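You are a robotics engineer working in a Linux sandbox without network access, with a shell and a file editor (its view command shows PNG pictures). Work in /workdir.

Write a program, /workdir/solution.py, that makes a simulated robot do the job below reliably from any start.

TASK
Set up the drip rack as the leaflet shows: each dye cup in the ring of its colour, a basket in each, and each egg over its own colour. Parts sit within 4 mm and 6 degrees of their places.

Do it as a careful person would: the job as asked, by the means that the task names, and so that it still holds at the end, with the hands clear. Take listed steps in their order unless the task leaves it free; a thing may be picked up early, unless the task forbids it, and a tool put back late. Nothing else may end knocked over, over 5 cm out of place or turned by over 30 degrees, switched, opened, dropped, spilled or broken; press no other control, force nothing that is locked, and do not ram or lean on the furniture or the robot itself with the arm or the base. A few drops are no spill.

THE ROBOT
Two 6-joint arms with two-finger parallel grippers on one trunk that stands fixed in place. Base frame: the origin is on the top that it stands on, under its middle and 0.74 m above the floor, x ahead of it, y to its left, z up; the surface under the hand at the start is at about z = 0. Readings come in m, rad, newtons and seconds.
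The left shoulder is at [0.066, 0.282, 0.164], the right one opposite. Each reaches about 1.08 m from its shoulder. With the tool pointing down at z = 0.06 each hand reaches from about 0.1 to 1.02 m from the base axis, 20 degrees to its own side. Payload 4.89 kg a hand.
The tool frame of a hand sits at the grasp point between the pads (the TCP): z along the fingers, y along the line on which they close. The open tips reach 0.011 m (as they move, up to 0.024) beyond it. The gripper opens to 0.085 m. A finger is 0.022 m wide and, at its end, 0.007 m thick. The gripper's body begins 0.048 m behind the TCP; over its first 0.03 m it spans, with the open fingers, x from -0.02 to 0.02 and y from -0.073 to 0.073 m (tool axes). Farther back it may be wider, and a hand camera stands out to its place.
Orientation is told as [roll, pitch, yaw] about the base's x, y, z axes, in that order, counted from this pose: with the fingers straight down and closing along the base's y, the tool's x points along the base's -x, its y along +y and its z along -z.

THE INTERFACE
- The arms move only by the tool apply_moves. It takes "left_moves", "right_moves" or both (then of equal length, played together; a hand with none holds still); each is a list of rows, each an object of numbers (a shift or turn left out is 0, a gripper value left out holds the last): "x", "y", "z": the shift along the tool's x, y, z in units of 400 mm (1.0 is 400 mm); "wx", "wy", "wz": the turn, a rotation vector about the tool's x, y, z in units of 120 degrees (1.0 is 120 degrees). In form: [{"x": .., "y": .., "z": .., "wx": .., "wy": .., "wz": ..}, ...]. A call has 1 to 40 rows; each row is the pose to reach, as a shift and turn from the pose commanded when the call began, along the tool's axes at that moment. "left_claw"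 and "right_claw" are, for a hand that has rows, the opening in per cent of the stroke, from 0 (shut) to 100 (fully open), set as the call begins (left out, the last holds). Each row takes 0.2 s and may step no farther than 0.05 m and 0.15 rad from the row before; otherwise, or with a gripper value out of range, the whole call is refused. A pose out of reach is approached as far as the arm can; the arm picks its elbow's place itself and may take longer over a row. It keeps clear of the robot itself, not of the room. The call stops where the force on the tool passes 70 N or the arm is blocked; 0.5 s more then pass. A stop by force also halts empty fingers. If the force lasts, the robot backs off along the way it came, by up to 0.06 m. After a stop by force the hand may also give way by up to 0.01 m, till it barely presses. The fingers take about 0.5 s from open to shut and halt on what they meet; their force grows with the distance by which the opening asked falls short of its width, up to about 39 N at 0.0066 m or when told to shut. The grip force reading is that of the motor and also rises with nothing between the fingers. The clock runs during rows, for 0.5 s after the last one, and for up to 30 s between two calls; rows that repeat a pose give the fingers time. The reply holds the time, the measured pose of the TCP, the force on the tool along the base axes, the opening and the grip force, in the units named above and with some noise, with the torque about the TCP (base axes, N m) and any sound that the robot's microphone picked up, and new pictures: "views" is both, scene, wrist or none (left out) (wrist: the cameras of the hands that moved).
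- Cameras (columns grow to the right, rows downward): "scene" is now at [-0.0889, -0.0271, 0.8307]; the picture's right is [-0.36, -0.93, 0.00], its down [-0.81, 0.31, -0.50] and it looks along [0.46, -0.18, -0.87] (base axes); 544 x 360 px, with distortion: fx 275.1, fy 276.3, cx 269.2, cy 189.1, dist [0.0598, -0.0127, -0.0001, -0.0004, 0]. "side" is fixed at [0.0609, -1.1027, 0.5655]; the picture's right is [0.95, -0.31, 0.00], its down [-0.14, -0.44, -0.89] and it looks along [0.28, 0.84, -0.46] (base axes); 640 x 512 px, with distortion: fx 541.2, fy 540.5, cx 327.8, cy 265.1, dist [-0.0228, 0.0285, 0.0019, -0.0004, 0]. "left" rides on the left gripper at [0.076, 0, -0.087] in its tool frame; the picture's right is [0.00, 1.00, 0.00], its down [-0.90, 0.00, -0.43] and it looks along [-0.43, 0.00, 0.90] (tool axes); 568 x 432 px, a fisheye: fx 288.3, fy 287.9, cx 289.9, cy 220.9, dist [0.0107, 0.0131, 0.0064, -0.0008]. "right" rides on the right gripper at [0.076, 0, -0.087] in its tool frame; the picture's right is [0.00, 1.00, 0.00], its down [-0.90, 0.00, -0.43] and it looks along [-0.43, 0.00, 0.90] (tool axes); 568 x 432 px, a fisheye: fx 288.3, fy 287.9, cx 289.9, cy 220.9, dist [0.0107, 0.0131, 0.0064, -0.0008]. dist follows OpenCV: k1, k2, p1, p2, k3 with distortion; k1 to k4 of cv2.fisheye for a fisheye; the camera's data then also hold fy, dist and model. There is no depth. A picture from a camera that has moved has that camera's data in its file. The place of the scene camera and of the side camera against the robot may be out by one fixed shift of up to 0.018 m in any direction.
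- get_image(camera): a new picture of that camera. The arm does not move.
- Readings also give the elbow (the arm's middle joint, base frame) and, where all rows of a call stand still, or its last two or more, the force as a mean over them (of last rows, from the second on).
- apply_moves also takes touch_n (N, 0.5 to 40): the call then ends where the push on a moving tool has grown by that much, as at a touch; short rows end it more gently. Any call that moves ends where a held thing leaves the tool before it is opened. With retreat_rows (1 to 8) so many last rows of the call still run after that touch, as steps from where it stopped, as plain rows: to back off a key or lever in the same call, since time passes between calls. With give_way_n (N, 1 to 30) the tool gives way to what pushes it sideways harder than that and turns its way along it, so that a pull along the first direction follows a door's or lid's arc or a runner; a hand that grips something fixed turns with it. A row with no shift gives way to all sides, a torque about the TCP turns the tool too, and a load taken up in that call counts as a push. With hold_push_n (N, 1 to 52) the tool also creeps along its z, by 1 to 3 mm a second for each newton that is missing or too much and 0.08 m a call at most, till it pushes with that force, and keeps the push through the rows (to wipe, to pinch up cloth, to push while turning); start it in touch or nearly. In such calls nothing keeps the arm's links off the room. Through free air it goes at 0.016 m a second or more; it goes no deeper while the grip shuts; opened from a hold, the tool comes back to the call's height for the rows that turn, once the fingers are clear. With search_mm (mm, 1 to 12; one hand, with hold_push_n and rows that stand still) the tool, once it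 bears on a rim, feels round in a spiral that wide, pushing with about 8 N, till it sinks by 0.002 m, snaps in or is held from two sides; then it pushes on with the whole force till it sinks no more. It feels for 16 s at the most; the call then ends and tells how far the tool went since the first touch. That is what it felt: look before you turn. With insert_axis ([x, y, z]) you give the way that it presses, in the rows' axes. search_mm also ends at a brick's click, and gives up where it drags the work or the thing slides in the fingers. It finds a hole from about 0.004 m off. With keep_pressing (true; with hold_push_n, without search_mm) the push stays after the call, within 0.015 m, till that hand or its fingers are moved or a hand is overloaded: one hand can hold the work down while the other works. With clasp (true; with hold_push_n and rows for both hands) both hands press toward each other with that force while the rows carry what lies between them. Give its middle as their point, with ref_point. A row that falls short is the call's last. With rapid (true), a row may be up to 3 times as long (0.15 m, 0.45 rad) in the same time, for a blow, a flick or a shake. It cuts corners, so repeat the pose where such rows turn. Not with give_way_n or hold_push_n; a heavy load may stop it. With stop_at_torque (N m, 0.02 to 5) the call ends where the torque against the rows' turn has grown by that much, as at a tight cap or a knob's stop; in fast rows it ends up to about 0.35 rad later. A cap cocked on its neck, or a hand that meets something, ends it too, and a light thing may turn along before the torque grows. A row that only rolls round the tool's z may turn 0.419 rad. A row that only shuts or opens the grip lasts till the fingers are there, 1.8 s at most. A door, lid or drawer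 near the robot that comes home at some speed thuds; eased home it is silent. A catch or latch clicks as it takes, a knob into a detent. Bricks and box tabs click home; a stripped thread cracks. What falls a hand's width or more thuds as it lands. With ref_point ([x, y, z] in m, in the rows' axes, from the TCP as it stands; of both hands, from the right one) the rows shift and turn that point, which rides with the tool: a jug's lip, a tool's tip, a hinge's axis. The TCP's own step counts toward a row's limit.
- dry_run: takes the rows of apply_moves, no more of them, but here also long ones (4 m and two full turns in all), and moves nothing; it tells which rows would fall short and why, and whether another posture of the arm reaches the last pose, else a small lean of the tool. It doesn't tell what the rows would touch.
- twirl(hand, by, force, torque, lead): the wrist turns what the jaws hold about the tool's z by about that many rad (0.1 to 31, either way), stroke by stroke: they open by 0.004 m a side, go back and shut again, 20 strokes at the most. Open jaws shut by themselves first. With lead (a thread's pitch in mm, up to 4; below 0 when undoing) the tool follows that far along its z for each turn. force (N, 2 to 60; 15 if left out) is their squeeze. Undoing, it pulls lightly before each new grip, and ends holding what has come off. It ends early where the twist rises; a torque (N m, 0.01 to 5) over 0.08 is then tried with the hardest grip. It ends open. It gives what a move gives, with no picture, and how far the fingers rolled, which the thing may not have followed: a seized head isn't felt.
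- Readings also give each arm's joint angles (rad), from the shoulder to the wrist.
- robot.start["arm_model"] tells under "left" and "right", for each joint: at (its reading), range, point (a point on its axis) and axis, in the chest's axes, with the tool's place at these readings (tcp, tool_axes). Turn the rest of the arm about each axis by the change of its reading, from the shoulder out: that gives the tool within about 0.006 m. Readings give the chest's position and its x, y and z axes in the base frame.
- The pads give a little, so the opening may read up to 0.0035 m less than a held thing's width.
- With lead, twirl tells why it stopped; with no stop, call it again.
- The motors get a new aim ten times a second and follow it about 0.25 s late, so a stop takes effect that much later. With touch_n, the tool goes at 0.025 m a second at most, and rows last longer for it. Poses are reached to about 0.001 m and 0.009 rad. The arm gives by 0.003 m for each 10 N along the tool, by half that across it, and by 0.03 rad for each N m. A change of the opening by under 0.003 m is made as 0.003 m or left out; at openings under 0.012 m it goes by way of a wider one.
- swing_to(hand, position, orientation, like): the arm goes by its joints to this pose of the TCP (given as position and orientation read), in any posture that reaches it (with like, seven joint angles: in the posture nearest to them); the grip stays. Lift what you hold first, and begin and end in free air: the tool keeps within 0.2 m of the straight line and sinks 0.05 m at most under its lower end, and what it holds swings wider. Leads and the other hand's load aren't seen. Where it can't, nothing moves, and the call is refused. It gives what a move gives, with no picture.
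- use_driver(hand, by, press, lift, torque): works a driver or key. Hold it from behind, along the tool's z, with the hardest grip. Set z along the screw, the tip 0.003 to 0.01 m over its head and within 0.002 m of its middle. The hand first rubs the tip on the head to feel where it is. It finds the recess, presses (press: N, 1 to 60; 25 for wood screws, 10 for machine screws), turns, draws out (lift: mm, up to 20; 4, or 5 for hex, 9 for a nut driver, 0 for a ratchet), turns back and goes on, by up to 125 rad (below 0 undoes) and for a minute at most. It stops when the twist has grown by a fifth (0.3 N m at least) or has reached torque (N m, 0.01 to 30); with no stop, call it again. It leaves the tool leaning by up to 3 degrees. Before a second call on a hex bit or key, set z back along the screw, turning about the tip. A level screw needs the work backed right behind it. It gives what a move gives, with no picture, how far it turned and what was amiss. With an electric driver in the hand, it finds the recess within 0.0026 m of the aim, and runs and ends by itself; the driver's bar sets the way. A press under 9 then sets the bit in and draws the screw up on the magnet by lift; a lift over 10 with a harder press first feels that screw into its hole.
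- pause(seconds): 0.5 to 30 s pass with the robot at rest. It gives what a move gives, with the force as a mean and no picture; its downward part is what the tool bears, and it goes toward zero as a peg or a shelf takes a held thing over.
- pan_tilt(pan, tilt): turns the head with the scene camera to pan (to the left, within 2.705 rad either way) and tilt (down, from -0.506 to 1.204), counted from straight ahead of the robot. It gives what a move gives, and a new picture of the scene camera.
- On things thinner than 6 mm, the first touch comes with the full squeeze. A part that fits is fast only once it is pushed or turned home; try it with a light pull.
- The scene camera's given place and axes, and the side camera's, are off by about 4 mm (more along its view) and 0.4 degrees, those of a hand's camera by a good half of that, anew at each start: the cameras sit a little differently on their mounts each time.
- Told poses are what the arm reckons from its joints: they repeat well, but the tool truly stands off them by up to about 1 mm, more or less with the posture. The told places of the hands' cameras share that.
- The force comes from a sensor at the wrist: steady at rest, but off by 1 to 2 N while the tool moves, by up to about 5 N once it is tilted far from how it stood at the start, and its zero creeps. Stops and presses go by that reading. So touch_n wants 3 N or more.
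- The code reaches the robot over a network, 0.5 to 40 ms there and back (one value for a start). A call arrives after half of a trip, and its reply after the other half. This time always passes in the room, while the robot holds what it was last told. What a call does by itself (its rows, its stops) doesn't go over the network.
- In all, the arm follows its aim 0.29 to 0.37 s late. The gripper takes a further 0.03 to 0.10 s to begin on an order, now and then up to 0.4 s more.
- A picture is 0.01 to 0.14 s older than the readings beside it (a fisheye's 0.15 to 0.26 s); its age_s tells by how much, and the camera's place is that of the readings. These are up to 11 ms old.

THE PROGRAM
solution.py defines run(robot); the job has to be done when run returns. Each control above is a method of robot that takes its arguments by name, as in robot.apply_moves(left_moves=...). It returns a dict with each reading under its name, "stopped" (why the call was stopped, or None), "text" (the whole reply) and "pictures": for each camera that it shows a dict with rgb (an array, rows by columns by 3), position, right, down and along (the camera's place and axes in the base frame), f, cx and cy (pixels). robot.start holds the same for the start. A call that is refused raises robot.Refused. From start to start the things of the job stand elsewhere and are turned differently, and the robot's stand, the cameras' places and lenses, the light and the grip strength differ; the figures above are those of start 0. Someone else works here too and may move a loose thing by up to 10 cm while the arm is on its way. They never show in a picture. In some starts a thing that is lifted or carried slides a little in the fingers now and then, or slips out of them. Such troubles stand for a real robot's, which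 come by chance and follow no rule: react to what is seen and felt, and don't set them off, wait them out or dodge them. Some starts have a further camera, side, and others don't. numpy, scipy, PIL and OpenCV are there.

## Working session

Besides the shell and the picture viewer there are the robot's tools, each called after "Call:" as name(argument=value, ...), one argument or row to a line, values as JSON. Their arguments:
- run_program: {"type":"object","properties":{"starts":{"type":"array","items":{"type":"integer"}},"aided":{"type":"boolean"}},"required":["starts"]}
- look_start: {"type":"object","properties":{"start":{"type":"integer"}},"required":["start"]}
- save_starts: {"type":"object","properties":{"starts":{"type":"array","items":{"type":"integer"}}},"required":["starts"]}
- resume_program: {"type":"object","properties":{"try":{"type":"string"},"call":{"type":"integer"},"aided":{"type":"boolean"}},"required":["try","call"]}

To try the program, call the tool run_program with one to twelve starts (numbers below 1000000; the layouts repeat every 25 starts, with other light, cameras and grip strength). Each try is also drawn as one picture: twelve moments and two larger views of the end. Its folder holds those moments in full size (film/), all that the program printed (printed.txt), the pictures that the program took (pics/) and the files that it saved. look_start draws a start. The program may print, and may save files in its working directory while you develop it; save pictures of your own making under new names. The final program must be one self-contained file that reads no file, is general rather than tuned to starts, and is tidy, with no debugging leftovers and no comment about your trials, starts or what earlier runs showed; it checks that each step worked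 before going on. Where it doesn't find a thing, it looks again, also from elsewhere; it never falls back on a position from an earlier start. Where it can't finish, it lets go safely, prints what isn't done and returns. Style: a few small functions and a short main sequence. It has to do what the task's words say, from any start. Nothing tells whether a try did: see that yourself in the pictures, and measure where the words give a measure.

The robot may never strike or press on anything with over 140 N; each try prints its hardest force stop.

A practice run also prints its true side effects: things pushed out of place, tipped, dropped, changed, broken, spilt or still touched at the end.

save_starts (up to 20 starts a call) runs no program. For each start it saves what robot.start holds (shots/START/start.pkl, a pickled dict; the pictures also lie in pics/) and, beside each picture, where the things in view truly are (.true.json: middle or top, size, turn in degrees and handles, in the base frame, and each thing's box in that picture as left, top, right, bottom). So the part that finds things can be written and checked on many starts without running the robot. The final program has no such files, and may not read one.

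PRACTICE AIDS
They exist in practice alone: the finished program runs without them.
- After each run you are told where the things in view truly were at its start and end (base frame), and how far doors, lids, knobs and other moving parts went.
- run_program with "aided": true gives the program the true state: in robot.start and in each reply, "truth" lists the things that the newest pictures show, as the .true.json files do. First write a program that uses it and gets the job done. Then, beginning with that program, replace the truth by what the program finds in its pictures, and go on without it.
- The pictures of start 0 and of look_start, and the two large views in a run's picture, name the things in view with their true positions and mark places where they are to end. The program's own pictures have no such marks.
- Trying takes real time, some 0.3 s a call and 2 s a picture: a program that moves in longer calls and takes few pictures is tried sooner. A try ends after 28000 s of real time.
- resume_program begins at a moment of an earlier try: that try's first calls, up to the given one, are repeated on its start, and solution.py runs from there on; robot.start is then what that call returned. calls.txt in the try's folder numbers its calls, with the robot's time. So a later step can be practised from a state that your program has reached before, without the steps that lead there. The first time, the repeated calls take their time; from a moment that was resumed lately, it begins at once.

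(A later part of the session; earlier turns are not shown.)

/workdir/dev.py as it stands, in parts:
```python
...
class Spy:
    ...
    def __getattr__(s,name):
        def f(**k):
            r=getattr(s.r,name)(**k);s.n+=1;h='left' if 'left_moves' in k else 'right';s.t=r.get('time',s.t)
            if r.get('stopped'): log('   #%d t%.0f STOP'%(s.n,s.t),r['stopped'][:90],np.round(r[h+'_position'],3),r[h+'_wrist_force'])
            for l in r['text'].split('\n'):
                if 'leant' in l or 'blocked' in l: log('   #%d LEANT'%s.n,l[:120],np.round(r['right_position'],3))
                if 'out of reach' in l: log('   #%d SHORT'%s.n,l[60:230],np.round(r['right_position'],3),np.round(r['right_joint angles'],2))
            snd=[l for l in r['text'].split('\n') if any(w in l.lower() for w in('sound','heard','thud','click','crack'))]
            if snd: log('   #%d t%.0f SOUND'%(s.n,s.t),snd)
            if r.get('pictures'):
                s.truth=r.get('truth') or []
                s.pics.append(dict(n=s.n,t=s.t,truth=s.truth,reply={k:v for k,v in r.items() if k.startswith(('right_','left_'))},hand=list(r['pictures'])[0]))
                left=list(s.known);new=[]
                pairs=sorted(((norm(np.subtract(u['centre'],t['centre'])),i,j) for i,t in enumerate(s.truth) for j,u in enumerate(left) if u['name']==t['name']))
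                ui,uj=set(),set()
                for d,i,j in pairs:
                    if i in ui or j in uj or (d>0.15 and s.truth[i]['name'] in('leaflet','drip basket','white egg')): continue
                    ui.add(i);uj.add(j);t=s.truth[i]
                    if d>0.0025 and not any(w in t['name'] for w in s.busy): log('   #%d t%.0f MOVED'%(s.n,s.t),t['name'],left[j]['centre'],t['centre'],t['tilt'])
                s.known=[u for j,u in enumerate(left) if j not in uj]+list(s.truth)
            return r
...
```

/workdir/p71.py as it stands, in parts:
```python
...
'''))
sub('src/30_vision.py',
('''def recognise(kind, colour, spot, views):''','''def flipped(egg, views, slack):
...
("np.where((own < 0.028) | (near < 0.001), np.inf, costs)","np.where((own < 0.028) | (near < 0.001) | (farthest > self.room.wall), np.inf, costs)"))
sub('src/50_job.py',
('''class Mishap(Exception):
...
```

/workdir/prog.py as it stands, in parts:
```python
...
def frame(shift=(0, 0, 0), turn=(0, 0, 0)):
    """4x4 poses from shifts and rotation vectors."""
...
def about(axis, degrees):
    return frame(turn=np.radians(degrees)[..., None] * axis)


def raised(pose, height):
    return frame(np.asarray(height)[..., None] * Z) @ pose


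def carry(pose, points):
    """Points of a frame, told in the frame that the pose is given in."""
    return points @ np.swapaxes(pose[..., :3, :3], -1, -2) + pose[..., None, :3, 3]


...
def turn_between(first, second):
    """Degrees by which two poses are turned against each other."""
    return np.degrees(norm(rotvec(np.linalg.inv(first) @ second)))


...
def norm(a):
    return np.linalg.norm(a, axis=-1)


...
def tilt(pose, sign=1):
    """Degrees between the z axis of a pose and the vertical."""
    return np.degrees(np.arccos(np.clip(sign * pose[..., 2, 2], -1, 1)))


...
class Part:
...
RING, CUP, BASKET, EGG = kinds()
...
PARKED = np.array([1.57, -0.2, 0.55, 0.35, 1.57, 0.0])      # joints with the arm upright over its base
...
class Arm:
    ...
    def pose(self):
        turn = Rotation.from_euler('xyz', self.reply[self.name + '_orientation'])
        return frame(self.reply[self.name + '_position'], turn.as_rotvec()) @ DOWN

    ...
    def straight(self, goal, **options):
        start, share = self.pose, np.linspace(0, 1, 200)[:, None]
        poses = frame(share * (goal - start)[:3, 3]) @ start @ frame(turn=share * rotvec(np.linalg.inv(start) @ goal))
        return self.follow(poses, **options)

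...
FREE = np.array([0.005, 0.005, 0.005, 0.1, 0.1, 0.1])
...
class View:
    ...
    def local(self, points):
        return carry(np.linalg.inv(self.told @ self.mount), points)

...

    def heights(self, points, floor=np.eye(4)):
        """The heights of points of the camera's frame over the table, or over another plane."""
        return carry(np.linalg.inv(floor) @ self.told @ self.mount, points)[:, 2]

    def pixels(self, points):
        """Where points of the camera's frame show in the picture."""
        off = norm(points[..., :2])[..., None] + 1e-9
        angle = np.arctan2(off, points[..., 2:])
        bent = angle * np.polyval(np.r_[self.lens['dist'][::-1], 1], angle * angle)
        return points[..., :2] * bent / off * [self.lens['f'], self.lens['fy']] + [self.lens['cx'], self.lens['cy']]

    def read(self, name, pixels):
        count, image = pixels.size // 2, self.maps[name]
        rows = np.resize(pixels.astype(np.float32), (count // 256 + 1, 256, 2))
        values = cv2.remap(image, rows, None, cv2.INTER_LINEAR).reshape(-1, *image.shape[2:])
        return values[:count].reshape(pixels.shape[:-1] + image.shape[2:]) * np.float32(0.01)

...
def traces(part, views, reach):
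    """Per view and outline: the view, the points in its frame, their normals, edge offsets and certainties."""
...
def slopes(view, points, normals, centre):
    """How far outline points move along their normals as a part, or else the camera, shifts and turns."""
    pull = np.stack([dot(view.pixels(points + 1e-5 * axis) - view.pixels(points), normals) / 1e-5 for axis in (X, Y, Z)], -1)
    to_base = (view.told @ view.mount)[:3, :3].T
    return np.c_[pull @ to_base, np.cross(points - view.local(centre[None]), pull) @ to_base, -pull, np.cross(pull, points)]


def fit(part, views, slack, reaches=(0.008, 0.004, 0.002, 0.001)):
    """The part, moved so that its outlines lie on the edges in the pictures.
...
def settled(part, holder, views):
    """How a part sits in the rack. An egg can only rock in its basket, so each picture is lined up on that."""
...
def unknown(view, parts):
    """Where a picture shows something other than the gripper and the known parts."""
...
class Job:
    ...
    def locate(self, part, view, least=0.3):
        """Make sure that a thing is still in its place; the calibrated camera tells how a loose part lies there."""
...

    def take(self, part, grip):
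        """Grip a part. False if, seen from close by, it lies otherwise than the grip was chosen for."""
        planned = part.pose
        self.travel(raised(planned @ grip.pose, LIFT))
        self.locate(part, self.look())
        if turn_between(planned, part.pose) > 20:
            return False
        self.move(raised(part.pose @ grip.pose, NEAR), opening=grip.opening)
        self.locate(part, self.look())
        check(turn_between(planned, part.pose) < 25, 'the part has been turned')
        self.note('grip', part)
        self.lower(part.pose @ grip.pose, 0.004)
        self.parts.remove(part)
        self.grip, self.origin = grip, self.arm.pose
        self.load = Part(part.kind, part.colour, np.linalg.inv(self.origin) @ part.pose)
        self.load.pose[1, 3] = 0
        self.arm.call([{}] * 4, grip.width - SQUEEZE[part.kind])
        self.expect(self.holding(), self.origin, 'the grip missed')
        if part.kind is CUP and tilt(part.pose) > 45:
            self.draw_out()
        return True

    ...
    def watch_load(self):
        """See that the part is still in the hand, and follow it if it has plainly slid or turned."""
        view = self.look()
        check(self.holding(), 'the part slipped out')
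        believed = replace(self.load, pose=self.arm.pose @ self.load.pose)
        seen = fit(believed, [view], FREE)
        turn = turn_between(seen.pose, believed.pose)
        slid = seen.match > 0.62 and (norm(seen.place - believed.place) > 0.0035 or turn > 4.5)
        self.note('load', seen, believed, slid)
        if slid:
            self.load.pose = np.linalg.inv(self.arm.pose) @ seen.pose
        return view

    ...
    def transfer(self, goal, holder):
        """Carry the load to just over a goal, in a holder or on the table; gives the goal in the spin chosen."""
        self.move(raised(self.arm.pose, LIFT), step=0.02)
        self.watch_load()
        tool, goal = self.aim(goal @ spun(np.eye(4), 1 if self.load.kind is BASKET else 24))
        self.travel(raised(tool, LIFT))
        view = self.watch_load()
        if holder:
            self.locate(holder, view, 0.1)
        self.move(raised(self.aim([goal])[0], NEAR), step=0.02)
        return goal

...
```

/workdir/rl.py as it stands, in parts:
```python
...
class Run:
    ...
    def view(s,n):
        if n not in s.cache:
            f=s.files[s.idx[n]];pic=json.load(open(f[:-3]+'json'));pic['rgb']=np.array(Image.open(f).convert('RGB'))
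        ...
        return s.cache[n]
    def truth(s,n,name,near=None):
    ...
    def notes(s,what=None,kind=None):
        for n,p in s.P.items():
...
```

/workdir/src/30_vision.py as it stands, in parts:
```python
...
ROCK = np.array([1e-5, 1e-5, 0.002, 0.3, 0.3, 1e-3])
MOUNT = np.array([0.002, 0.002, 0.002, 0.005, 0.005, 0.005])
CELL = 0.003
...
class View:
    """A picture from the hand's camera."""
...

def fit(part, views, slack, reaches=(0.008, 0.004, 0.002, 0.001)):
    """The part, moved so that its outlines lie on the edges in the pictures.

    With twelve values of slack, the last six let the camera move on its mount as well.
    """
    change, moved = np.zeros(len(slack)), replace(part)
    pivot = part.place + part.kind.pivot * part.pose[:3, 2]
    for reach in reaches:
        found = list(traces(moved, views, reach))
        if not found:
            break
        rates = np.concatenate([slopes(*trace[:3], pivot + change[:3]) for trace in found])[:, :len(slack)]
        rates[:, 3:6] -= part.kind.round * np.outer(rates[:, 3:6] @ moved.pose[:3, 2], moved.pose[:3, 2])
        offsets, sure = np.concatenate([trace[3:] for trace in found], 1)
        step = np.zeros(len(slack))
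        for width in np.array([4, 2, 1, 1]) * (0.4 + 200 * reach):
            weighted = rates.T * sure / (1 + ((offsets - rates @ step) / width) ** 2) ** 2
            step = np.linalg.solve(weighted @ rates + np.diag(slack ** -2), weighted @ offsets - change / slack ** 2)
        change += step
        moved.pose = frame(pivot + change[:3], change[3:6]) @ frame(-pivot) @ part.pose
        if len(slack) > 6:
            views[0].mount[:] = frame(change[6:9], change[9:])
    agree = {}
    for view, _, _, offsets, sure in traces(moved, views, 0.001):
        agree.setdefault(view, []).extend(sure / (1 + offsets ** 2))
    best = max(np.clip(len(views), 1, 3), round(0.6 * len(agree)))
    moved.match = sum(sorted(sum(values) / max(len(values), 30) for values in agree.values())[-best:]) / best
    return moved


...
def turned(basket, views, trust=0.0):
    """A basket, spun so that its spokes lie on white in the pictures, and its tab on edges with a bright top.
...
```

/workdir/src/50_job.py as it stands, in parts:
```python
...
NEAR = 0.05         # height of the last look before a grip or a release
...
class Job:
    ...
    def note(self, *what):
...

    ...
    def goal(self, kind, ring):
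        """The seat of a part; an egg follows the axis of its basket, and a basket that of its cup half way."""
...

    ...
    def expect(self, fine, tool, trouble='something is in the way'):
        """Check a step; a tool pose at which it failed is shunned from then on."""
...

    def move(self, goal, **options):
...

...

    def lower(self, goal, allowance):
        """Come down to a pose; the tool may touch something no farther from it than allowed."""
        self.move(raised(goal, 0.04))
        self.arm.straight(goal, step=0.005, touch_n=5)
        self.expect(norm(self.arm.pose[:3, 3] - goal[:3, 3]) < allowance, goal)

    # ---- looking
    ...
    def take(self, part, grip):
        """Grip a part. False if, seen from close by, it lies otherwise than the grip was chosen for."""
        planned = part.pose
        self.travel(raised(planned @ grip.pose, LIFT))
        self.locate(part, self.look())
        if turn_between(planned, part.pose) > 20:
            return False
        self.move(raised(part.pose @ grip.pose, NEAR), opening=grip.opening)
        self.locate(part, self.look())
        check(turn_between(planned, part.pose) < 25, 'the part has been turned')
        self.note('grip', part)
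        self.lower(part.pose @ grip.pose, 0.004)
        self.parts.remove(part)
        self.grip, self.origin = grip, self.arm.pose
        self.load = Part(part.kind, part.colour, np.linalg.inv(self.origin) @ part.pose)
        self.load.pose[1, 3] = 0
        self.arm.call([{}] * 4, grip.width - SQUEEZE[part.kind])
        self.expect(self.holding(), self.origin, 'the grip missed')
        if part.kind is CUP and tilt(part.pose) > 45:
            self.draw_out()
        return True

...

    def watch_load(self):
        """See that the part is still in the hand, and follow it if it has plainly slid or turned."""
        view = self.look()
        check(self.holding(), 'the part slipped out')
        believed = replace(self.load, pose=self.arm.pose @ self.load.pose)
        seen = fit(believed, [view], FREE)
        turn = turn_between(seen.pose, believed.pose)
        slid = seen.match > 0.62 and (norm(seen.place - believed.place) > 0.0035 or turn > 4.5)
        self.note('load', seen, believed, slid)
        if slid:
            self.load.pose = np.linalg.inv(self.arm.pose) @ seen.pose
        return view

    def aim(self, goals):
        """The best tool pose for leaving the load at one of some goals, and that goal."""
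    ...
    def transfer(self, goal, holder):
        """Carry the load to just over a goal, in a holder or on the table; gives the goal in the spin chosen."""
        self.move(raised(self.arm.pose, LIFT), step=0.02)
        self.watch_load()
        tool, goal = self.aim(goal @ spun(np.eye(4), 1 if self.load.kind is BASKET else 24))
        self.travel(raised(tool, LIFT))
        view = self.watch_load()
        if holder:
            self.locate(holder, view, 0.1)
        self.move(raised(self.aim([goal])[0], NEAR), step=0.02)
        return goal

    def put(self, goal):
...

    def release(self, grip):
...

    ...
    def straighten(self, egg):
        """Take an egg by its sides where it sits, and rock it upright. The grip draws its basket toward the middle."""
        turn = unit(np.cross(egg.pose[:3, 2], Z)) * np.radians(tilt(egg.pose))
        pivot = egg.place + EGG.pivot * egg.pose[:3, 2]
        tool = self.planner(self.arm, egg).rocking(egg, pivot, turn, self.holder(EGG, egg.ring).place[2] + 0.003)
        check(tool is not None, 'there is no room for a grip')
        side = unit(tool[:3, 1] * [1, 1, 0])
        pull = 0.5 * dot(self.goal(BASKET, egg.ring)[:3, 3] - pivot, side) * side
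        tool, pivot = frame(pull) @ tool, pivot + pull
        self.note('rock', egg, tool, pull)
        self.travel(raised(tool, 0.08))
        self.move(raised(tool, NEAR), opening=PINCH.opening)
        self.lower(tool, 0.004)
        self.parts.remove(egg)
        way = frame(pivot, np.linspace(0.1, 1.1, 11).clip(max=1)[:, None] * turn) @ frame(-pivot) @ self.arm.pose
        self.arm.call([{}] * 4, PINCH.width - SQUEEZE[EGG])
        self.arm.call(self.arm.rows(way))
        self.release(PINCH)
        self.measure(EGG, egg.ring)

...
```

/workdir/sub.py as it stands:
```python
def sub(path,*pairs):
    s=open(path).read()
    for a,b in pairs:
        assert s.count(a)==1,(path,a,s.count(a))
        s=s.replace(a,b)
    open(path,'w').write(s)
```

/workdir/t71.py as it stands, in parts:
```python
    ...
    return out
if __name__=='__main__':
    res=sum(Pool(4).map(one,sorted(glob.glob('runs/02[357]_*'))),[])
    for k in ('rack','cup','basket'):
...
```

```bash
cd /workdir && grep -E '^ *#(24[0-9]|25[0-9]|29[0-9]|30[0-9]|31[0-9]|32[0-3]) |aim' runs/027_start718/log.txt | sed -n '2,30p' | cut -c1-175; echo; grep -E '^ *#(33[0-9]|34[0-9]|35[0-2]|46[0-9]|47[0-9]|48[0-3]|52[0-9]|53[0-8]|57[0-9]|58[0-9]|59[0-9]|60[0-5]) ' runs/027_start745/log.txt | grep -v survey | cut -c1-175
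```

```text
  #242 locate green cup m0.78 err [-1.   0.2 -0.5] tilt 0.0/0 
  #244 locate green cup m0.63 err [-1.  -0.2 -0.5] tilt 0.0/0 
  #244 grip green cup m0.69 err [-1.  -0.2 -0.5] tilt 0.0/0 
  #249 load green cup m0.58 err [0.5 0.5 0.3] tilt 1.7/0  | held err [ 0.2 -0.3  0. ] tilt 0.0/0 gap 66.8 F17
  #252 load green cup m0.52 err [ 0.5  0.5 -0.2] tilt 4.7/4  | held err [-2.3 -1.5 -1.3] tilt 0.5/4 gap 66.4 F17
  #252 locate  rack m0.79 err [ -0.1   1.6 -25. ] tilt 0.0/0 
  #254 load green cup m0.54 err [-0.5  0.5 -0.2] tilt 5.7/5  | held err [-2.9 -1.5 -1.2] tilt 0.6/5 gap 66.4 F16
  aim 0.6 drop 0
   #256 t533 STOP stopped in row 4 (right hand): the force on the tool changed by as much as was asked; the  [ 0.416 -0.549  0.119] [-0.5, -2.4, -1.8]
  #256 MISHAP something is in the way
#294 survey 156s rack 0.92: yc0.47 gc0.71 bc0.84 re0.86 ye0.76 ge0.86 be0.93 wb0.88 wb0.87 wb0.87 wb0.86
#294 t609 plan green cup at [ 0.133 -0.287  0.038] -> green  cost 3.4 grip (0.017, 45, 0) lean 45
  #296 locate green cup m0.76 err [-1.   0.5 -0.5] tilt 0.0/0 
  #298 locate green cup m0.81 err [-1.   0.5 -0.5] tilt 0.0/0 
  #298 grip green cup m0.71 err [-1.   0.5 -0.5] tilt 0.0/0 
  #303 load green cup m0.49 err [0.7 2.4 5.8] tilt 0.7/1  | held err [-0.3  0.8 14.2] tilt 0.2/1 gap 66.8 F17
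  #306 load green cup m0.42 err [-2.8 -0.2  5.4] tilt 2.3/1  | held err [-0.8 -0.3 13.8] tilt 0.4/1 gap 66.8 F16
  #306 locate  rack m0.28 err [  0.3   2.3 -25. ] tilt 0.0/0 
  #308 load green cup m0.44 err [-2.   0.   5.9] tilt 1.5/1  | held err [-0.3 -0.5 14.2] tilt 0.2/1 gap 66.8 F17
  aim 1.4 drop 0
   #310 t658 STOP stopped in row 8 (right hand): the force on the tool changed by as much as was asked; the  [ 0.416 -0.548  0.104] [0.0, 0.3, -2.2]
  #323 seen green cup m0.72 err [-0.4  1.4 -0.3] tilt 0.0/0  green E0.28 views 4
#323 t690 plan blue cup at [ 0.516 -0.18   0.031] -> blue  cost 4.4 grip (0.017, 45, 0) lean 40
  aim 0.0 drop 0
  aim 0.7 drop 0
  aim 1.3 drop 0
  aim 1.1 drop 0

#335 t674 plan green cup at [ 0.462 -0.532  0.038] -> green  cost 0.7 grip (0.017, 15, 0) lean 15
  #338 locate green cup m0.64 err [ 0.9 -1.1 -0.5] tilt 0.0/0 
  #340 locate green cup m0.84 err [ 1.2 -1.1 -0.5] tilt 0.0/0 
  #340 grip green cup m0.67 err [ 1.2 -1.1 -0.5] tilt 0.0/0 
  #345 load green cup m0.61 err [-0.2 -2.6 -1.4] tilt 2.5/0  | held err [-0.1 -0.9  0.1] tilt 0.0/0 gap 66.7 F18
  #348 load green cup m0.52 err [-3.6  1.1 -1. ] tilt 3.9/3  | held err [-2.6  0.3 -1. ] tilt 0.1/3 gap 66.3 F17
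  #348 locate  rack m0.49 err [  0.5  -1.5 -25. ] tilt 0.0/0 
  #350 load green cup m0.51 err [-3.5 -0.8 -0.3] tilt 3.2/3  | held err [-2.2  0.1 -0.7] tilt 0.1/3 gap 66.3 F17
   #352 t721 STOP stopped in row 4 (right hand): the force on the tool changed by as much as was asked; the  [ 0.418 -0.35   0.12 ] [-0.8, 2.0, 0.4]
  #352 MISHAP something is in the way
#466 t966 plan red cup at [0.162 0.062 0.03 ] -> red  cost 2.3 grip (0.017, 45, 0) lean 40
  #469 locate red cup m0.61 err [ 1.  -2.6 -0.5] tilt 85.0/85 
  #471 locate red cup m0.55 err [ 0.2 -3.2 -0.5] tilt 85.0/85 
  #471 grip red cup m0.89 err [ 0.2 -3.2 -0.5] tilt 85.0/85 
  #474 DRAW [0. 0. 0.] 3.7 3.7
  #477 load red cup m0.59 err [ 0.6 -2.   0.4] tilt 86.7/85  | held err [ 0.  -2.3 -0.4] tilt 84.9/85 gap 67.3 F17
  #479 load red cup m0.71 err [ 2.6 -0.6 -0.7] tilt 1.2/5  | held err [ 3.2  1.4 -3.2] tilt 0.2/5 gap 67.3 F18
  #479 locate  rack m0.27 err [ -0.3  -2.4 -25. ] tilt 0.0/0 
  #481 load red cup m0.70 err [ 2.2 -0.1  0.2] tilt 1.1/5  | held err [ 3.4  1.9 -2.3] tilt 0.3/5 gap 67.3 F18
   #483 t1011 STOP stopped in row 5 (right hand): the force on the tool changed by as much as was asked; the  [ 0.417 -0.174  0.118] [-3.3, 3.1, -1.5]
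  #483 MISHAP something is in the way
#520 t1080 plan red cup at [0.163 0.065 0.03 ] -> red  cost 3.5 grip (0.017, 60, 0) lean 25
  #523 locate red cup m0.63 err [ 1.2 -2.5 -0.5] tilt 85.0/85 
  #525 locate red cup m0.60 err [ 1.  -3.  -0.5] tilt 85.0/85 
  #525 grip red cup m0.89 err [ 1.  -3.  -0.5] tilt 85.0/85 
  #528 DRAW [0. 0. 0.] 2.9 2.9
  #531 load red cup m0.68 err [ 0.7 -1.5  0.7] tilt 86.1/85  | held err [ 0.6 -1.9  0.2] tilt 85.2/85 gap 66.7 F18
  #534 load red cup m0.56 err [ 3.4 -0.8  3.7] tilt 5.9/3  | held err [ 1.5  1.6 -2.4] tilt 0.2/3 gap 66.3 F18
  #534 locate  rack m0.18 err [  0.1  -3.5 -25. ] tilt 0.0/0 
  #536 load red cup m0.49 err [ 3.8 -0.6  3.5] tilt 6.0/3  | held err [ 1.9  1.3 -2.8] tilt 0.4/3 gap 66.3 F18
   #538 t1126 STOP stopped in row 5 (right hand): the force on the tool changed by as much as was asked; the  [ 0.417 -0.175  0.119] [-3.6, 3.9, -0.3]
  #538 MISHAP something is in the way
#576 t1196 plan red cup at [0.162 0.064 0.03 ] -> red  cost 2.3 grip (0.017, -45, 0) lean 40
  #578 locate red cup m0.88 err [ 1.1 -2.7 -0.5] tilt 85.0/85 
  #580 locate red cup m0.75 err [ 1.2 -2.9 -0.5] tilt 85.0/85 
  #580 grip red cup m0.90 err [ 1.2 -2.9 -0.5] tilt 85.0/85 
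  #583 DRAW [0. 0. 0.] 3.2 3.2
  #586 load red cup m0.92 err [ 0.2 -1.3  1.2] tilt 86.7/86  | held err [ 0.6 -2.3 -0.5] tilt 85.3/86 gap 67.3 F18
  #589 load red cup m0.75 err [ 1.3 -1.1  0.7] tilt 2.1/2  | held err [ 0.2  0.5 -2.6] tilt 0.5/2 gap 66.3 F16 SLID
  #589 locate  rack m0.54 err [  1.5  -2.6 -25. ] tilt 0.0/0 
  #591 load red cup m0.53 err [ 0.  -0.4  1.1] tilt 0.9/3  | held err [ 0.7 -0.8  0.7] tilt 0.3/3 gap 66.3 F17
   #593 t1239 STOP stopped in row 9 (right hand): the force on the tool changed by as much as was asked; the  [ 0.416 -0.172  0.092] [-2.1, 2.0, 0.1]
```

```bash
cd /workdir && python - <<'E'
from sub import sub
sub('src/30_vision.py',('''    def heights(self, points, floor''','''    def shows(self, part, load):
        """The share of a part that lies in the picture, clear of the gripper and its load."""
        self.maps['unknown'] = unknown(self, [load])
        return self.read('unknown', self.pixels(self.local(carry(part.pose, part.kind.skin)))).mean()

    def heights(self, points, floor'''))
sub('src/50_job.py',('''        if holder:
            self.locate(holder, view, 0.1)''','''        if holder and view.shows(holder, self.held()) > 0.5:
            self.locate(holder, view, 0.15)'''),
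('''        believed = replace(self.load, pose=self.arm.pose @ self.load.pose)
''','''        believed = self.held()
'''),
('''    def take(self, part, grip):''','''    def held(self):
        """The load, with its pose in the base frame."""
        return replace(self.load, pose=self.arm.pose @ self.load.pose)

    def take(self, part, grip):'''))
E
sh build.sh
cat > t72.py <<'E'
from rl import *
from multiprocessing import Pool
import prog
def fit2(part,views,slack,R,reaches=(0.008, 0.004, 0.002, 0.001)):
    change, moved = np.zeros(6), replace(part)
    pivot = part.place + part.kind.pivot * part.pose[:3, 2]
    B=np.kron(np.eye(2),R);P=B@np.diag(slack**-2.)@B.T
    for reach in reaches:
        found = list(traces(moved, views, reach))
        if not found: break
        rates = np.concatenate([slopes(*trace[:3], pivot + change[:3]) for trace in found])[:, :6]
        rates[:, 3:6] -= part.kind.round * np.outer(rates[:, 3:6] @ moved.pose[:3, 2], moved.pose[:3, 2])
        offsets, sure = np.concatenate([trace[3:] for trace in found], 1)
        step = np.zeros(6)
        for width in np.array([4, 2, 1, 1]) * (0.4 + 200 * reach):
            weighted = rates.T * sure / (1 + ((offsets - rates @ step) / width) ** 2) ** 2
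            step = np.linalg.solve(weighted @ rates + P, weighted @ offsets - P@change)
        change += step
        moved.pose = frame(pivot + change[:3], change[3:6]) @ frame(-pivot) @ part.pose
    return fit(moved,views,FREE,())
def one(d):
    r=Run(os.path.basename(d));out=[]
    for n,p,load in r.notes('load'):
        t=r.truth(n,{'cup':p.colour+' dye cup','egg':p.colour+' egg','basket':'drip basket'}[p.kind.name],p.place)
        if not t: continue
        tool=r.tool(n);v=r.view(n);r.cache={};b=fit(replace(p,pose=tool@load),[v],FREE,())
        f=[b,fit(b,[v],FREE),fit2(b,[v],np.array([.005,.0007,.005,.015,.1,.015]),tool[:3,:3]),fit2(b,[v],np.array([.01,.0007,.01,.015,.2,.015]),tool[:3,:3],(.016,.008,.004,.002,.001))]
        out.append(dict(run=os.path.basename(d),n=n,kind=p.kind.name,col=p.colour,tool=tool,t=t,f=[(x.pose,x.match) for x in f]))
    return out
if __name__=='__main__':
    pickle.dump(sum(Pool(2).map(one,sorted(glob.glob('runs/02[357]_*'))),[]),open('tmp/loads.pkl','wb'))
E
time python t72.py
cat > t73.py <<'E'
from prog import *
import pickle
D=pickle.load(open('tmp/loads.pkl','rb'))
for kind in ('cup','basket','egg'):
    S=[d for d in D if d['kind']==kind and d['t']['tilt']<30]
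    E=np.array([[ (p[:3,3]+(p[:3,2]*.003 if kind=='basket' else 0)-d['t']['centre'])*1e3 for p,m in d['f']] for d in S]);M=np.array([[m for p,m in d['f']] for d in S])
    T=np.array([[tilt(p)-d['t']['tilt'] for p,m in d['f']] for d in S]);L=norm(E[...,:2])
    print(kind,len(S))
    for i,nm in enumerate(('belief','free','grip','wide')): print('  %-7s lat p50 %.1f p90 %.1f p98 %.1f max %.1f | z p90 %.1f max %.1f | tilt p50 %.1f p90 %.1f p98 %.1f max %.1f | match p5 %.2f p50 %.2f'%(nm,*np.percentile(L[:,i],[50,90,98,100]),*np.percentile(abs(E[:,i,2]),[90,100]),*np.percentile(abs(T[:,i]),[50,90,98,100]),*np.percentile(M[:,i],[5,50])))
    for k in np.nonzero((L[:,0]>2.2)|(abs(T[:,0])>2.5)|(abs(E[:,0,2])>4))[0][:22 if kind=='cup' else 10]:
        d=S[k];print('   ',d['run'][2:],d['n'],d['col'][0],'true',d['t']['tilt'],' | '.join('m%.2f %.1f z%.0f t%.1f'%(M[k,i],L[k,i],E[k,i,2],T[k,i]) for i in range(4)))
E
python t73.py
```

```text
cup 335
  belief  lat p50 0.8 p90 1.6 p98 2.9 max 5.2 | z p90 1.4 max 18.5 | tilt p50 0.2 p90 0.9 p98 3.5 max 4.8 | match p5 0.11 p50 0.33
  free    lat p50 1.1 p90 1.9 p98 3.5 max 4.8 | z p90 1.2 max 21.5 | tilt p50 0.6 p90 1.7 p98 4.2 max 7.3 | match p5 0.47 p50 0.64
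  grip    lat p50 1.0 p90 1.7 p98 2.9 max 5.2 | z p90 1.1 max 23.4 | tilt p50 0.5 p90 1.5 p98 2.8 max 4.1 | match p5 0.45 p50 0.63
  wide    lat p50 1.0 p90 1.8 p98 8.3 max 15.2 | z p90 1.5 max 12.9 | tilt p50 0.5 p90 1.6 p98 7.6 max 26.9 | match p5 0.43 p50 0.63
    3_start724 119 y true 0 m0.12 0.8 z4 t0.3 | m0.65 1.2 z1 t0.4 | m0.65 1.2 z1 t0.3 | m0.65 1.2 z1 t0.3
    5_start708 129 r true 4 m0.16 1.6 z-2 t-3.8 | m0.66 0.7 z-0 t-0.9 | m0.64 0.5 z-0 t-1.4 | m0.64 0.6 z-0 t-1.4
    5_start708 131 r true 3 m0.19 1.8 z-1 t-2.8 | m0.59 0.7 z0 t-0.4 | m0.58 0.9 z0 t-0.4 | m0.57 0.9 z0 t-0.4
    5_start718 55 b true 4 m0.15 3.1 z-2 t-3.9 | m0.42 2.1 z1 t-0.1 | m0.45 2.2 z1 t-0.8 | m0.43 0.8 z-0 t-1.2
    5_start718 57 b true 4 m0.18 2.6 z-2 t-3.9 | m0.45 1.7 z1 t-0.5 | m0.32 3.3 z2 t-0.9 | m0.47 0.3 z-0 t-1.0
    5_start718 108 r true 4 m0.15 4.3 z0 t-3.7 | m0.59 2.0 z-0 t-0.0 | m0.40 1.5 z1 t-1.2 | m0.40 1.4 z1 t-1.2
    5_start718 110 r true 3 m0.19 5.2 z-0 t-2.6 | m0.66 1.3 z-0 t0.4 | m0.57 0.5 z-1 t-0.4 | m0.57 0.5 z-1 t-0.5
    5_start719 140 g true 3 m0.25 3.8 z-4 t-2.7 | m0.66 0.4 z-0 t-0.4 | m0.51 1.4 z-1 t-1.9 | m0.51 1.3 z-1 t-1.9
    7_start718 252 g true 4 m0.10 2.8 z-1 t-3.5 | m0.52 0.8 z-0 t0.7 | m0.52 0.7 z-0 t0.7 | m0.52 0.7 z-0 t0.7
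    7_start718 254 g true 5 m0.07 3.3 z-1 t-4.4 | m0.54 0.7 z-0 t0.7 | m0.54 0.5 z-0 t0.6 | m0.53 0.5 z-0 t0.7
    7_start718 303 g true 1 m0.16 0.9 z14 t-0.8 | m0.49 2.5 z6 t-0.3 | m0.49 2.5 z6 t-0.7 | m0.40 10.9 z10 t22.4
    7_start718 306 g true 1 m0.07 0.8 z14 t-0.6 | m0.42 2.8 z5 t1.3 | m0.42 2.3 z5 t0.8 | m0.67 1.9 z-1 t1.5
    7_start718 308 g true 1 m0.13 0.5 z14 t-0.8 | m0.44 2.0 z6 t0.5 | m0.44 1.8 z6 t0.4 | m0.70 0.9 z-1 t-0.7
    7_start718 528 y true 2 m0.20 2.6 z-2 t-1.8 | m0.66 1.3 z-1 t-1.9 | m0.66 1.2 z-1 t-1.7 | m0.67 1.3 z-1 t-1.8
    7_start733 729 r true 3 m0.35 1.7 z0 t-2.7 | m0.82 1.2 z0 t-1.8 | m0.82 1.2 z0 t-1.7 | m0.82 1.2 z0 t-1.6
    7_start745 252 g true 1 m0.07 1.2 z18 t-0.8 | m0.24 2.7 z14 t1.1 | m0.24 2.9 z14 t1.4 | m0.27 1.3 z6 t1.9
    7_start745 255 g true 1 m0.08 1.6 z19 t-0.6 | m0.21 3.9 z21 t2.9 | m0.19 5.2 z23 t1.2 | m0.73 1.2 z0 t0.2
    7_start745 257 g true 1 m0.07 1.2 z18 t-0.7 | m0.21 4.8 z22 t1.1 | m0.21 5.2 z22 t0.6 | m0.75 0.9 z-0 t-0.5
    7_start745 348 g true 3 m0.27 2.7 z-1 t-2.9 | m0.52 3.7 z-1 t0.9 | m0.51 4.3 z-1 t1.0 | m0.67 2.0 z-1 t0.2
    7_start745 350 g true 3 m0.21 2.2 z-1 t-2.9 | m0.51 3.6 z-0 t0.2 | m0.51 1.7 z1 t-2.1 | m0.34 9.4 z10 t7.1
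    7_start745 479 r true 5 m0.11 3.5 z-3 t-4.8 | m0.71 2.7 z-1 t-3.8 | m0.71 2.4 z-1 t-3.7 | m0.40 8.6 z7 t15.3
    7_start745 481 r true 5 m0.10 3.9 z-2 t-4.7 | m0.70 2.2 z0 t-3.9 | m0.70 2.3 z0 t-4.1 | m0.43 8.1 z5 t14.3
basket 204
  belief  lat p50 0.7 p90 1.3 p98 1.6 max 1.7 | z p90 0.7 max 1.5 | tilt p50 0.4 p90 1.0 p98 2.6 max 3.9 | match p5 0.17 p50 0.31
  free    lat p50 1.1 p90 2.0 p98 4.8 max 6.7 | z p90 1.5 max 2.7 | tilt p50 0.8 p90 1.9 p98 2.5 max 3.8 | match p5 0.37 p50 0.52
  grip    lat p50 1.1 p90 2.0 p98 4.7 max 6.9 | z p90 1.6 max 2.6 | tilt p50 0.8 p90 2.0 p98 2.5 max 3.7 | match p5 0.37 p50 0.52
  wide    lat p50 1.1 p90 3.4 p98 7.2 max 9.3 | z p90 2.0 max 9.7 | tilt p50 0.8 p90 2.4 p98 8.0 max 11.3 | match p5 0.36 p50 0.51
    3_start703 248 w true 3 m0.14 0.5 z-0 t-2.7 | m0.39 3.8 z-2 t-0.0 | m0.39 4.0 z-2 t-0.0 | m0.42 9.3 z-2 t8.4
    3_start703 250 w true 3 m0.24 1.0 z-0 t-2.6 | m0.46 2.1 z-2 t-0.4 | m0.46 2.1 z-2 t-0.5 | m0.46 2.1 z-2 t-0.5
    3_start703 252 w true 3 m0.17 0.2 z1 t-2.7 | m0.43 2.5 z-2 t-1.5 | m0.42 1.6 z-2 t-2.5 | m0.46 2.7 z-2 t-0.6
    5_start719 274 w true 4 m0.35 1.3 z-1 t-3.7 | m0.53 1.1 z1 t-0.8 | m0.53 1.1 z1 t-0.7 | m0.53 1.1 z1 t-0.7
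    5_start719 276 w true 4 m0.38 1.5 z-1 t-3.9 | m0.58 1.1 z0 t-0.8 | m0.58 1.1 z0 t-0.8 | m0.58 1.1 z0 t-0.7
egg 160
  belief  lat p50 0.8 p90 1.6 p98 2.2 max 4.1 | z p90 1.5 max 2.7 | tilt p50 0.7 p90 1.9 p98 3.6 max 4.8 | match p5 0.09 p50 0.29
  free    lat p50 1.1 p90 1.7 p98 2.1 max 3.3 | z p90 1.4 max 7.5 | tilt p50 0.7 p90 2.3 p98 3.9 max 4.5 | match p5 0.58 p50 0.80
  grip    lat p50 1.1 p90 1.6 p98 2.5 max 2.9 | z p90 1.4 max 7.3 | tilt p50 0.8 p90 2.2 p98 3.5 max 5.2 | match p5 0.55 p50 0.78
  wide    lat p50 1.1 p90 1.8 p98 4.9 max 6.3 | z p90 2.3 max 7.8 | tilt p50 1.5 p90 6.0 p98 12.7 max 19.5 | match p5 0.51 p50 0.77
    3_start703 495 y true 2 m0.14 2.4 z-1 t-1.9 | m0.91 1.3 z1 t-1.7 | m0.91 1.3 z1 t-1.4 | m0.92 1.2 z1 t-0.1
    3_start703 497 y true 2 m0.17 2.2 z-1 t-1.9 | m0.85 0.8 z0 t-1.7 | m0.85 0.8 z0 t-1.7 | m0.85 0.8 z0 t-1.7
    3_start708 538 g true 3 m0.36 0.4 z-0 t-2.7 | m0.90 0.7 z1 t-0.2 | m0.73 0.4 z1 t-2.3 | m0.72 0.5 z1 t-0.7
    3_start708 540 g true 3 m0.30 0.5 z-1 t-2.7 | m0.89 1.6 z0 t-0.3 | m0.75 1.4 z0 t-2.4 | m0.72 1.7 z0 t-0.3
    3_start708 661 r true 5 m0.22 1.0 z-1 t-4.8 | m0.84 1.9 z-1 t-4.4 | m0.84 1.9 z-1 t-4.7 | m0.84 1.9 z-1 t-4.6
    3_start708 663 r true 5 m0.14 1.8 z-1 t-4.8 | m0.84 1.2 z0 t-4.0 | m0.83 1.3 z0 t-4.6 | m0.85 1.3 z1 t-4.4
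    3_start713 464 r true 2 m0.06 3.4 z1 t-1.7 | m0.88 0.9 z1 t2.6 | m0.87 0.9 z1 t2.4 | m0.89 1.0 z1 t3.1
    5_start702 388 g true 2 m0.04 4.1 z-1 t-1.8 | m0.71 0.6 z0 t0.9 | m0.70 0.5 z-0 t1.1 | m0.71 0.6 z-1 t3.5
    5_start720 482 r true 4 m0.35 1.2 z1 t-3.8 | m0.87 1.0 z-0 t-2.3 | m0.88 1.1 z-0 t-3.0 | m0.88 1.1 z0 t-2.7
    5_start720 484 r true 4 m0.34 0.6 z1 t-3.8 | m0.70 0.8 z0 t-1.9 | m0.68 0.8 z0 t-3.7 | m0.47 3.2 z7 t8.4
real	0m50.542s
user	1m30.196s
sys	0m2.855s
```

```bash
cd /workdir && cat > t74.py <<'E'
from prog import *
import pickle
D=pickle.load(open('tmp/loads.pkl','rb'))
for kind in ('cup','basket','egg'):
    S=[d for d in D if d['kind']==kind and d['t']['tilt']<30]
    P=np.array([[p for p,m in d['f']] for d in S]);M=np.array([[m for p,m in d['f']] for d in S])
    E=(P[...,:3,3]+(P[...,:3,2]*.003 if kind=='basket' else 0)-np.array([d['t']['centre'] for d in S])[:,None])*1e3
    T=tilt(P)-np.array([d['t']['tilt'] for d in S])[:,None];F=norm(E[...,:2])+{'cup':.65,'basket':.4,'egg':.4}[kind]*abs(T)
    print(kind,'belief: >3.5: %d >4.5: %d mean %.2f'%((F[:,0]>3.5).sum(),(F[:,0]>4.5).sum(),F[:,0].mean()))
    for i in (1,2):
        sh=norm(P[:,i,:3,3]-P[:,0,:3,3])*1e3;tu=turn_between(P[:,i],P[:,0])
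        for m,gain,s,t in [(.62,0,3.5,4.5),(.5,0,3.5,4.5),(.5,0,2.5,3),(.4,.25,2.5,3),(.45,.3,2.5,3),(.5,.3,2,2.5),(.5,.35,2,2.5),(.4,.35,0,0),(.4,.4,0,0)]:
            a=(M[:,i]>m)&(M[:,i]-M[:,0]>gain)&((sh>s)|(tu>t));f=np.where(a,F[:,i],F[:,0])
            print('  ',i,(m,gain,s,t),'adopt %d better %d worse %d | >3.5: %d >4.5: %d mean %.2f'%(a.sum(),(a&(F[:,i]<F[:,0]-1)).sum(),(a&(F[:,i]>F[:,0]+1)).sum(),(f>3.5).sum(),(f>4.5).sum(),f.mean()))
E
python t74.py
```

```text
cup belief: >3.5: 16 >4.5: 10 mean 1.24
   1 (0.62, 0, 3.5, 4.5) adopt 4 better 2 worse 1 | >3.5: 14 >4.5: 8 mean 1.22
   1 (0.5, 0, 3.5, 4.5) adopt 21 better 5 worse 13 | >3.5: 18 >4.5: 9 mean 1.27
   1 (0.5, 0, 2.5, 3) adopt 43 better 8 worse 18 | >3.5: 20 >4.5: 8 mean 1.30
   1 (0.4, 0.25, 2.5, 3) adopt 49 better 10 worse 24 | >3.5: 20 >4.5: 9 mean 1.31
   1 (0.45, 0.3, 2.5, 3) adopt 42 better 8 worse 20 | >3.5: 20 >4.5: 11 mean 1.31
   1 (0.5, 0.3, 2, 2.5) adopt 67 better 16 worse 22 | >3.5: 16 >4.5: 9 mean 1.28
   1 (0.5, 0.35, 2, 2.5) adopt 60 better 16 worse 19 | >3.5: 16 >4.5: 9 mean 1.26
   1 (0.4, 0.35, 0, 0) adopt 107 better 21 worse 32 | >3.5: 17 >4.5: 11 mean 1.33
   1 (0.4, 0.4, 0, 0) adopt 76 better 17 worse 20 | >3.5: 14 >4.5: 8 mean 1.26
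   2 (0.62, 0, 3.5, 4.5) adopt 4 better 2 worse 0 | >3.5: 14 >4.5: 10 mean 1.24
   2 (0.5, 0, 3.5, 4.5) adopt 15 better 6 worse 6 | >3.5: 11 >4.5: 6 mean 1.22
   2 (0.5, 0, 2.5, 3) adopt 37 better 8 worse 12 | >3.5: 11 >4.5: 6 mean 1.24
   2 (0.4, 0.25, 2.5, 3) adopt 41 better 9 worse 15 | >3.5: 10 >4.5: 5 mean 1.24
   2 (0.45, 0.3, 2.5, 3) adopt 36 better 7 worse 13 | >3.5: 12 >4.5: 7 mean 1.24
   2 (0.5, 0.3, 2, 2.5) adopt 63 better 16 worse 15 | >3.5: 9 >4.5: 7 mean 1.24
   2 (0.5, 0.35, 2, 2.5) adopt 54 better 15 worse 12 | >3.5: 10 >4.5: 7 mean 1.22
   2 (0.4, 0.35, 0, 0) adopt 98 better 19 worse 19 | >3.5: 9 >4.5: 7 mean 1.26
   2 (0.4, 0.4, 0, 0) adopt 67 better 16 worse 11 | >3.5: 11 >4.5: 8 mean 1.24
basket belief: >3.5: 0 >4.5: 0 mean 1.00
   1 (0.62, 0, 3.5, 4.5) adopt 0 better 0 worse 0 | >3.5: 0 >4.5: 0 mean 1.00
   1 (0.5, 0, 3.5, 4.5) adopt 0 better 0 worse 0 | >3.5: 0 >4.5: 0 mean 1.00
   1 (0.5, 0, 2.5, 3) adopt 7 better 2 worse 2 | >3.5: 0 >4.5: 0 mean 1.00
   1 (0.4, 0.25, 2.5, 3) adopt 8 better 0 worse 5 | >3.5: 2 >4.5: 1 mean 1.06
   1 (0.45, 0.3, 2.5, 3) adopt 5 better 0 worse 2 | >3.5: 0 >4.5: 0 mean 1.02
   1 (0.5, 0.3, 2, 2.5) adopt 12 better 0 worse 3 | >3.5: 0 >4.5: 0 mean 1.03
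   1 (0.5, 0.35, 2, 2.5) adopt 9 better 0 worse 2 | >3.5: 0 >4.5: 0 mean 1.02
   1 (0.4, 0.35, 0, 0) adopt 21 better 1 worse 6 | >3.5: 0 >4.5: 0 mean 1.05
   1 (0.4, 0.4, 0, 0) adopt 14 better 0 worse 4 | >3.5: 0 >4.5: 0 mean 1.03
   2 (0.62, 0, 3.5, 4.5) adopt 0 better 0 worse 0 | >3.5: 0 >4.5: 0 mean 1.00
   2 (0.5, 0, 3.5, 4.5) adopt 0 better 0 worse 0 | >3.5: 0 >4.5: 0 mean 1.00
   2 (0.5, 0, 2.5, 3) adopt 7 better 2 worse 2 | >3.5: 0 >4.5: 0 mean 1.00
   2 (0.4, 0.25, 2.5, 3) adopt 6 better 0 worse 3 | >3.5: 1 >4.5: 0 mean 1.03
   2 (0.45, 0.3, 2.5, 3) adopt 5 better 0 worse 2 | >3.5: 0 >4.5: 0 mean 1.02
   2 (0.5, 0.3, 2, 2.5) adopt 12 better 0 worse 3 | >3.5: 0 >4.5: 0 mean 1.03
   2 (0.5, 0.35, 2, 2.5) adopt 9 better 0 worse 2 | >3.5: 0 >4.5: 0 mean 1.02
   2 (0.4, 0.35, 0, 0) adopt 21 better 1 worse 6 | >3.5: 0 >4.5: 0 mean 1.04
   2 (0.4, 0.4, 0, 0) adopt 13 better 0 worse 4 | >3.5: 0 >4.5: 0 mean 1.03
egg belief: >3.5: 3 >4.5: 1 mean 1.26
   1 (0.62, 0, 3.5, 4.5) adopt 2 better 2 worse 0 | >3.5: 1 >4.5: 0 mean 1.22
   1 (0.5, 0, 3.5, 4.5) adopt 5 better 2 worse 2 | >3.5: 1 >4.5: 0 mean 1.25
   1 (0.5, 0, 2.5, 3) adopt 35 better 3 worse 14 | >3.5: 2 >4.5: 0 mean 1.38
   1 (0.4, 0.25, 2.5, 3) adopt 35 better 3 worse 14 | >3.5: 2 >4.5: 0 mean 1.39
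   1 (0.45, 0.3, 2.5, 3) adopt 32 better 3 worse 13 | >3.5: 1 >4.5: 0 mean 1.37
   1 (0.5, 0.3, 2, 2.5) adopt 61 better 6 worse 19 | >3.5: 2 >4.5: 0 mean 1.43
   1 (0.5, 0.35, 2, 2.5) adopt 57 better 6 worse 16 | >3.5: 1 >4.5: 0 mean 1.39
   1 (0.4, 0.35, 0, 0) adopt 117 better 9 worse 23 | >3.5: 1 >4.5: 0 mean 1.46
   1 (0.4, 0.4, 0, 0) adopt 98 better 8 worse 21 | >3.5: 1 >4.5: 0 mean 1.43
   2 (0.62, 0, 3.5, 4.5) adopt 3 better 2 worse 0 | >3.5: 1 >4.5: 0 mean 1.22
   2 (0.5, 0, 3.5, 4.5) adopt 6 better 2 worse 1 | >3.5: 2 >4.5: 1 mean 1.26
   2 (0.5, 0, 2.5, 3) adopt 30 better 3 worse 10 | >3.5: 2 >4.5: 1 mean 1.36
   2 (0.4, 0.25, 2.5, 3) adopt 33 better 3 worse 12 | >3.5: 2 >4.5: 1 mean 1.38
   2 (0.45, 0.3, 2.5, 3) adopt 29 better 3 worse 9 | >3.5: 2 >4.5: 1 mean 1.35
   2 (0.5, 0.3, 2, 2.5) adopt 54 better 6 worse 11 | >3.5: 2 >4.5: 1 mean 1.37
   2 (0.5, 0.35, 2, 2.5) adopt 53 better 6 worse 10 | >3.5: 1 >4.5: 0 mean 1.34
   2 (0.4, 0.35, 0, 0) adopt 113 better 8 worse 17 | >3.5: 1 >4.5: 0 mean 1.43
   2 (0.4, 0.4, 0, 0) adopt 96 better 7 worse 16 | >3.5: 1 >4.5: 0 mean 1.40
```

```bash
cd /workdir
python - <<'E'
from sub import sub
sub('src/30_vision.py',
('''def fit(part, views, slack, reaches=(0.008, 0.004, 0.002, 0.001)):''','''def fit(part, views, slack, reaches=(0.008, 0.004, 0.002, 0.001), axes=np.eye(3)):'''),
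('''    change, moved = np.zeros(len(slack)), replace(part)
''','''    change, moved, axes = np.zeros(len(slack)), replace(part), np.kron(np.eye(len(slack) // 3), axes)
    stiffness = axes / slack ** 2 @ axes.T
'''),
('''weighted @ rates + np.diag(slack ** -2), weighted @ offsets - change / slack ** 2)''','''weighted @ rates + stiffness, weighted @ offsets - stiffness @ change)'''),
('''MOUNT = np.array''','''SLIDE = np.array([0.005, 0.0007, 0.005, 0.015, 0.1, 0.015])     # between the pads, tool axes
MOUNT = np.array'''))
sub('src/50_job.py',
('''    def lower(self, goal, allowance):
        """Come down to a pose; the tool may touch something no farther from it than allowed."""
        self.move(raised(goal, 0.04))
        self.arm.straight(goal, step=0.005, touch_n=5)
        self.expect(norm(self.arm.pose[:3, 3] - goal[:3, 3]) < allowance, goal)
''','''    def lower(self, goal, allowance=0.004):
        """Come down to a pose. False if the tool touches something farther from it than allowed."""
        self.move(raised(goal, 0.04))
        self.arm.straight(goal, step=0.005, touch_n=5)
        return norm(self.arm.pose[:3, 3] - goal[:3, 3]) < allowance
'''),
('''        self.lower(part.pose @ grip.pose, 0.004)
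''','''        self.expect(self.lower(part.pose @ grip.pose), part.pose @ grip.pose)
'''),
('''        self.lower(tool, 0.004)
''','''        self.expect(self.lower(tool), tool)
'''),
('''    def watch_load(self):
        """See that the part is still in the hand, and follow it if it has plainly slid or turned."""''','''    def watch_load(self, bumped=False):
        """See that the part is still in the hand, and follow it if it has plainly slid or has bumped into something."""'''),
('''        seen = fit(believed, [view], FREE)
        turn = turn_between(seen.pose, believed.pose)
        slid = seen.match > 0.62 and (norm(seen.place - believed.place) > 0.0035 or turn > 4.5)
''','''        seen = fit(believed, [view], SLIDE, axes=self.arm.pose[:3, :3])
        moved = norm(seen.place - believed.place) > 0.0035 or turn_between(seen.pose, believed.pose) > 4.5
        slid = seen.match > 0.4 if bumped else moved and seen.match > (0.62 if seen.kind is EGG else 0.5)
'''),
('''        self.watch_load()
        tool = self.aim([goal])[0]
        self.note('aim', *self.aimed)
        self.lower(tool, 0.025 if self.load.kind is CUP else 0.015)
        self.release(self.grip)
''','''        for bumped in False, True:
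            self.watch_load(bumped)
            tool = self.aim([goal])[0]
            self.note('aim', *self.aimed)
            if self.lower(tool, 0.025 if self.load.kind is CUP else 0.015):
                return self.release(self.grip)
            self.move(raised(tool, NEAR), step=0.02)
        self.expect(False, tool)
'''))
E
sh build.sh; cat t64.py; python -c "import prog"
```

```text
from rl import *
import sys
FLIP=about(X,180)
rows=[]
for name in sorted(glob.glob('runs/02[35]_*')):
    try: R=Run(name[5:])
    except Exception: continue
    out=[]
    for n,P in R.P.items():
        for w,k,col,pose,load,ring in P.get('notes',[]):
            if k!='egg' or (ring and w!='seen'): continue
            p=Part(EGG,col,pose);f=replace(p,pose=pose@FLIP)
            if w=='locate':
                v=[R.view(n)];a,b=(fit(q,v,FLAT,(.004,.002,.001)).match for q in(p,f));tag='H' if R.tool(n)[2,3]>.13 else 'N'
                if tilt(pose)<30: tag=tag.lower()
            elif w=='load':
                v=[R.view(n)];p.pose=R.tool(n)@load;f.pose=p.pose@FLIP;a,b=(fit(q,v,FREE).match for q in(p,f));tag='L'
            elif w=='seen':
                v=[R.view(m) for m in P['group']];p.ring=f.ring='x';a,b=(fit(q,v,FREE).match for q in(p,f));tag='S'
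            else: continue
            rows.append((name[5:],n,col,tag,a,b,P.get('hand')))
    R.cache={}
pickle.dump(rows,open('tmp/flip.pkl','wb'))
for tag in 'HNhnLS':
    d=np.array([r[4]-r[5] for r in rows if r[3]==tag]);print(tag,len(d),np.percentile(d,[0,2,5,10,50,90]).round(2))
    print('   ',[(r[0][9:],r[1],r[2][0],round(r[4],2),round(r[5],2)) for r in rows if r[3]==tag and r[4]-r[5]<.03][:14])
```

```bash
cd /workdir && cat > t75.py <<'E'
from rl import *
from multiprocessing import Pool
def one(d):
    R=Run(os.path.basename(d));out=[];bask={}
    for n,p,l in R.notes('seen'):
        if p.kind is BASKET: bask[p.ring]=p
        if p.kind is EGG:
            V=[R.view(m) for m in R.P[n]['group']];R.cache={}
            h=replace(bask[p.ring]);goal=frame(h.place+(EGG.seat-BASKET.seat)*Z)
            s=settled(Part(EGG,p.colour,goal,ring=p.ring),h,V)
            o=fit(replace(s,pose=s.pose@about(X,180)),V,FREE);t=R.truth(n,p.colour+' egg')
            out.append((os.path.basename(d),n,p.colour,tilt(s.pose),t and t['tilt'],s.match,o.match))
    return out
if __name__=='__main__':
    res=sum(Pool(2).map(one,sorted(glob.glob('runs/02[35]_*'))),[])
    d=np.array([r[5]-r[6] for r in res]);print(len(res),'margin',np.percentile(d,[0,2,5,10,50,90]).round(2),'flagged',sum(r[3]>90 for r in res))
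    for r in res:
        if r[5]-r[6]<.08 or r[3]>90: print(r[0],r[1],r[2],*np.round(r[3:],2))
E
time python t75.py
```

```text
104 margin [0.13 0.17 0.18 0.19 0.24 0.28] flagged 0
real	0m23.473s
user	0m39.746s
sys	0m0.921s
```

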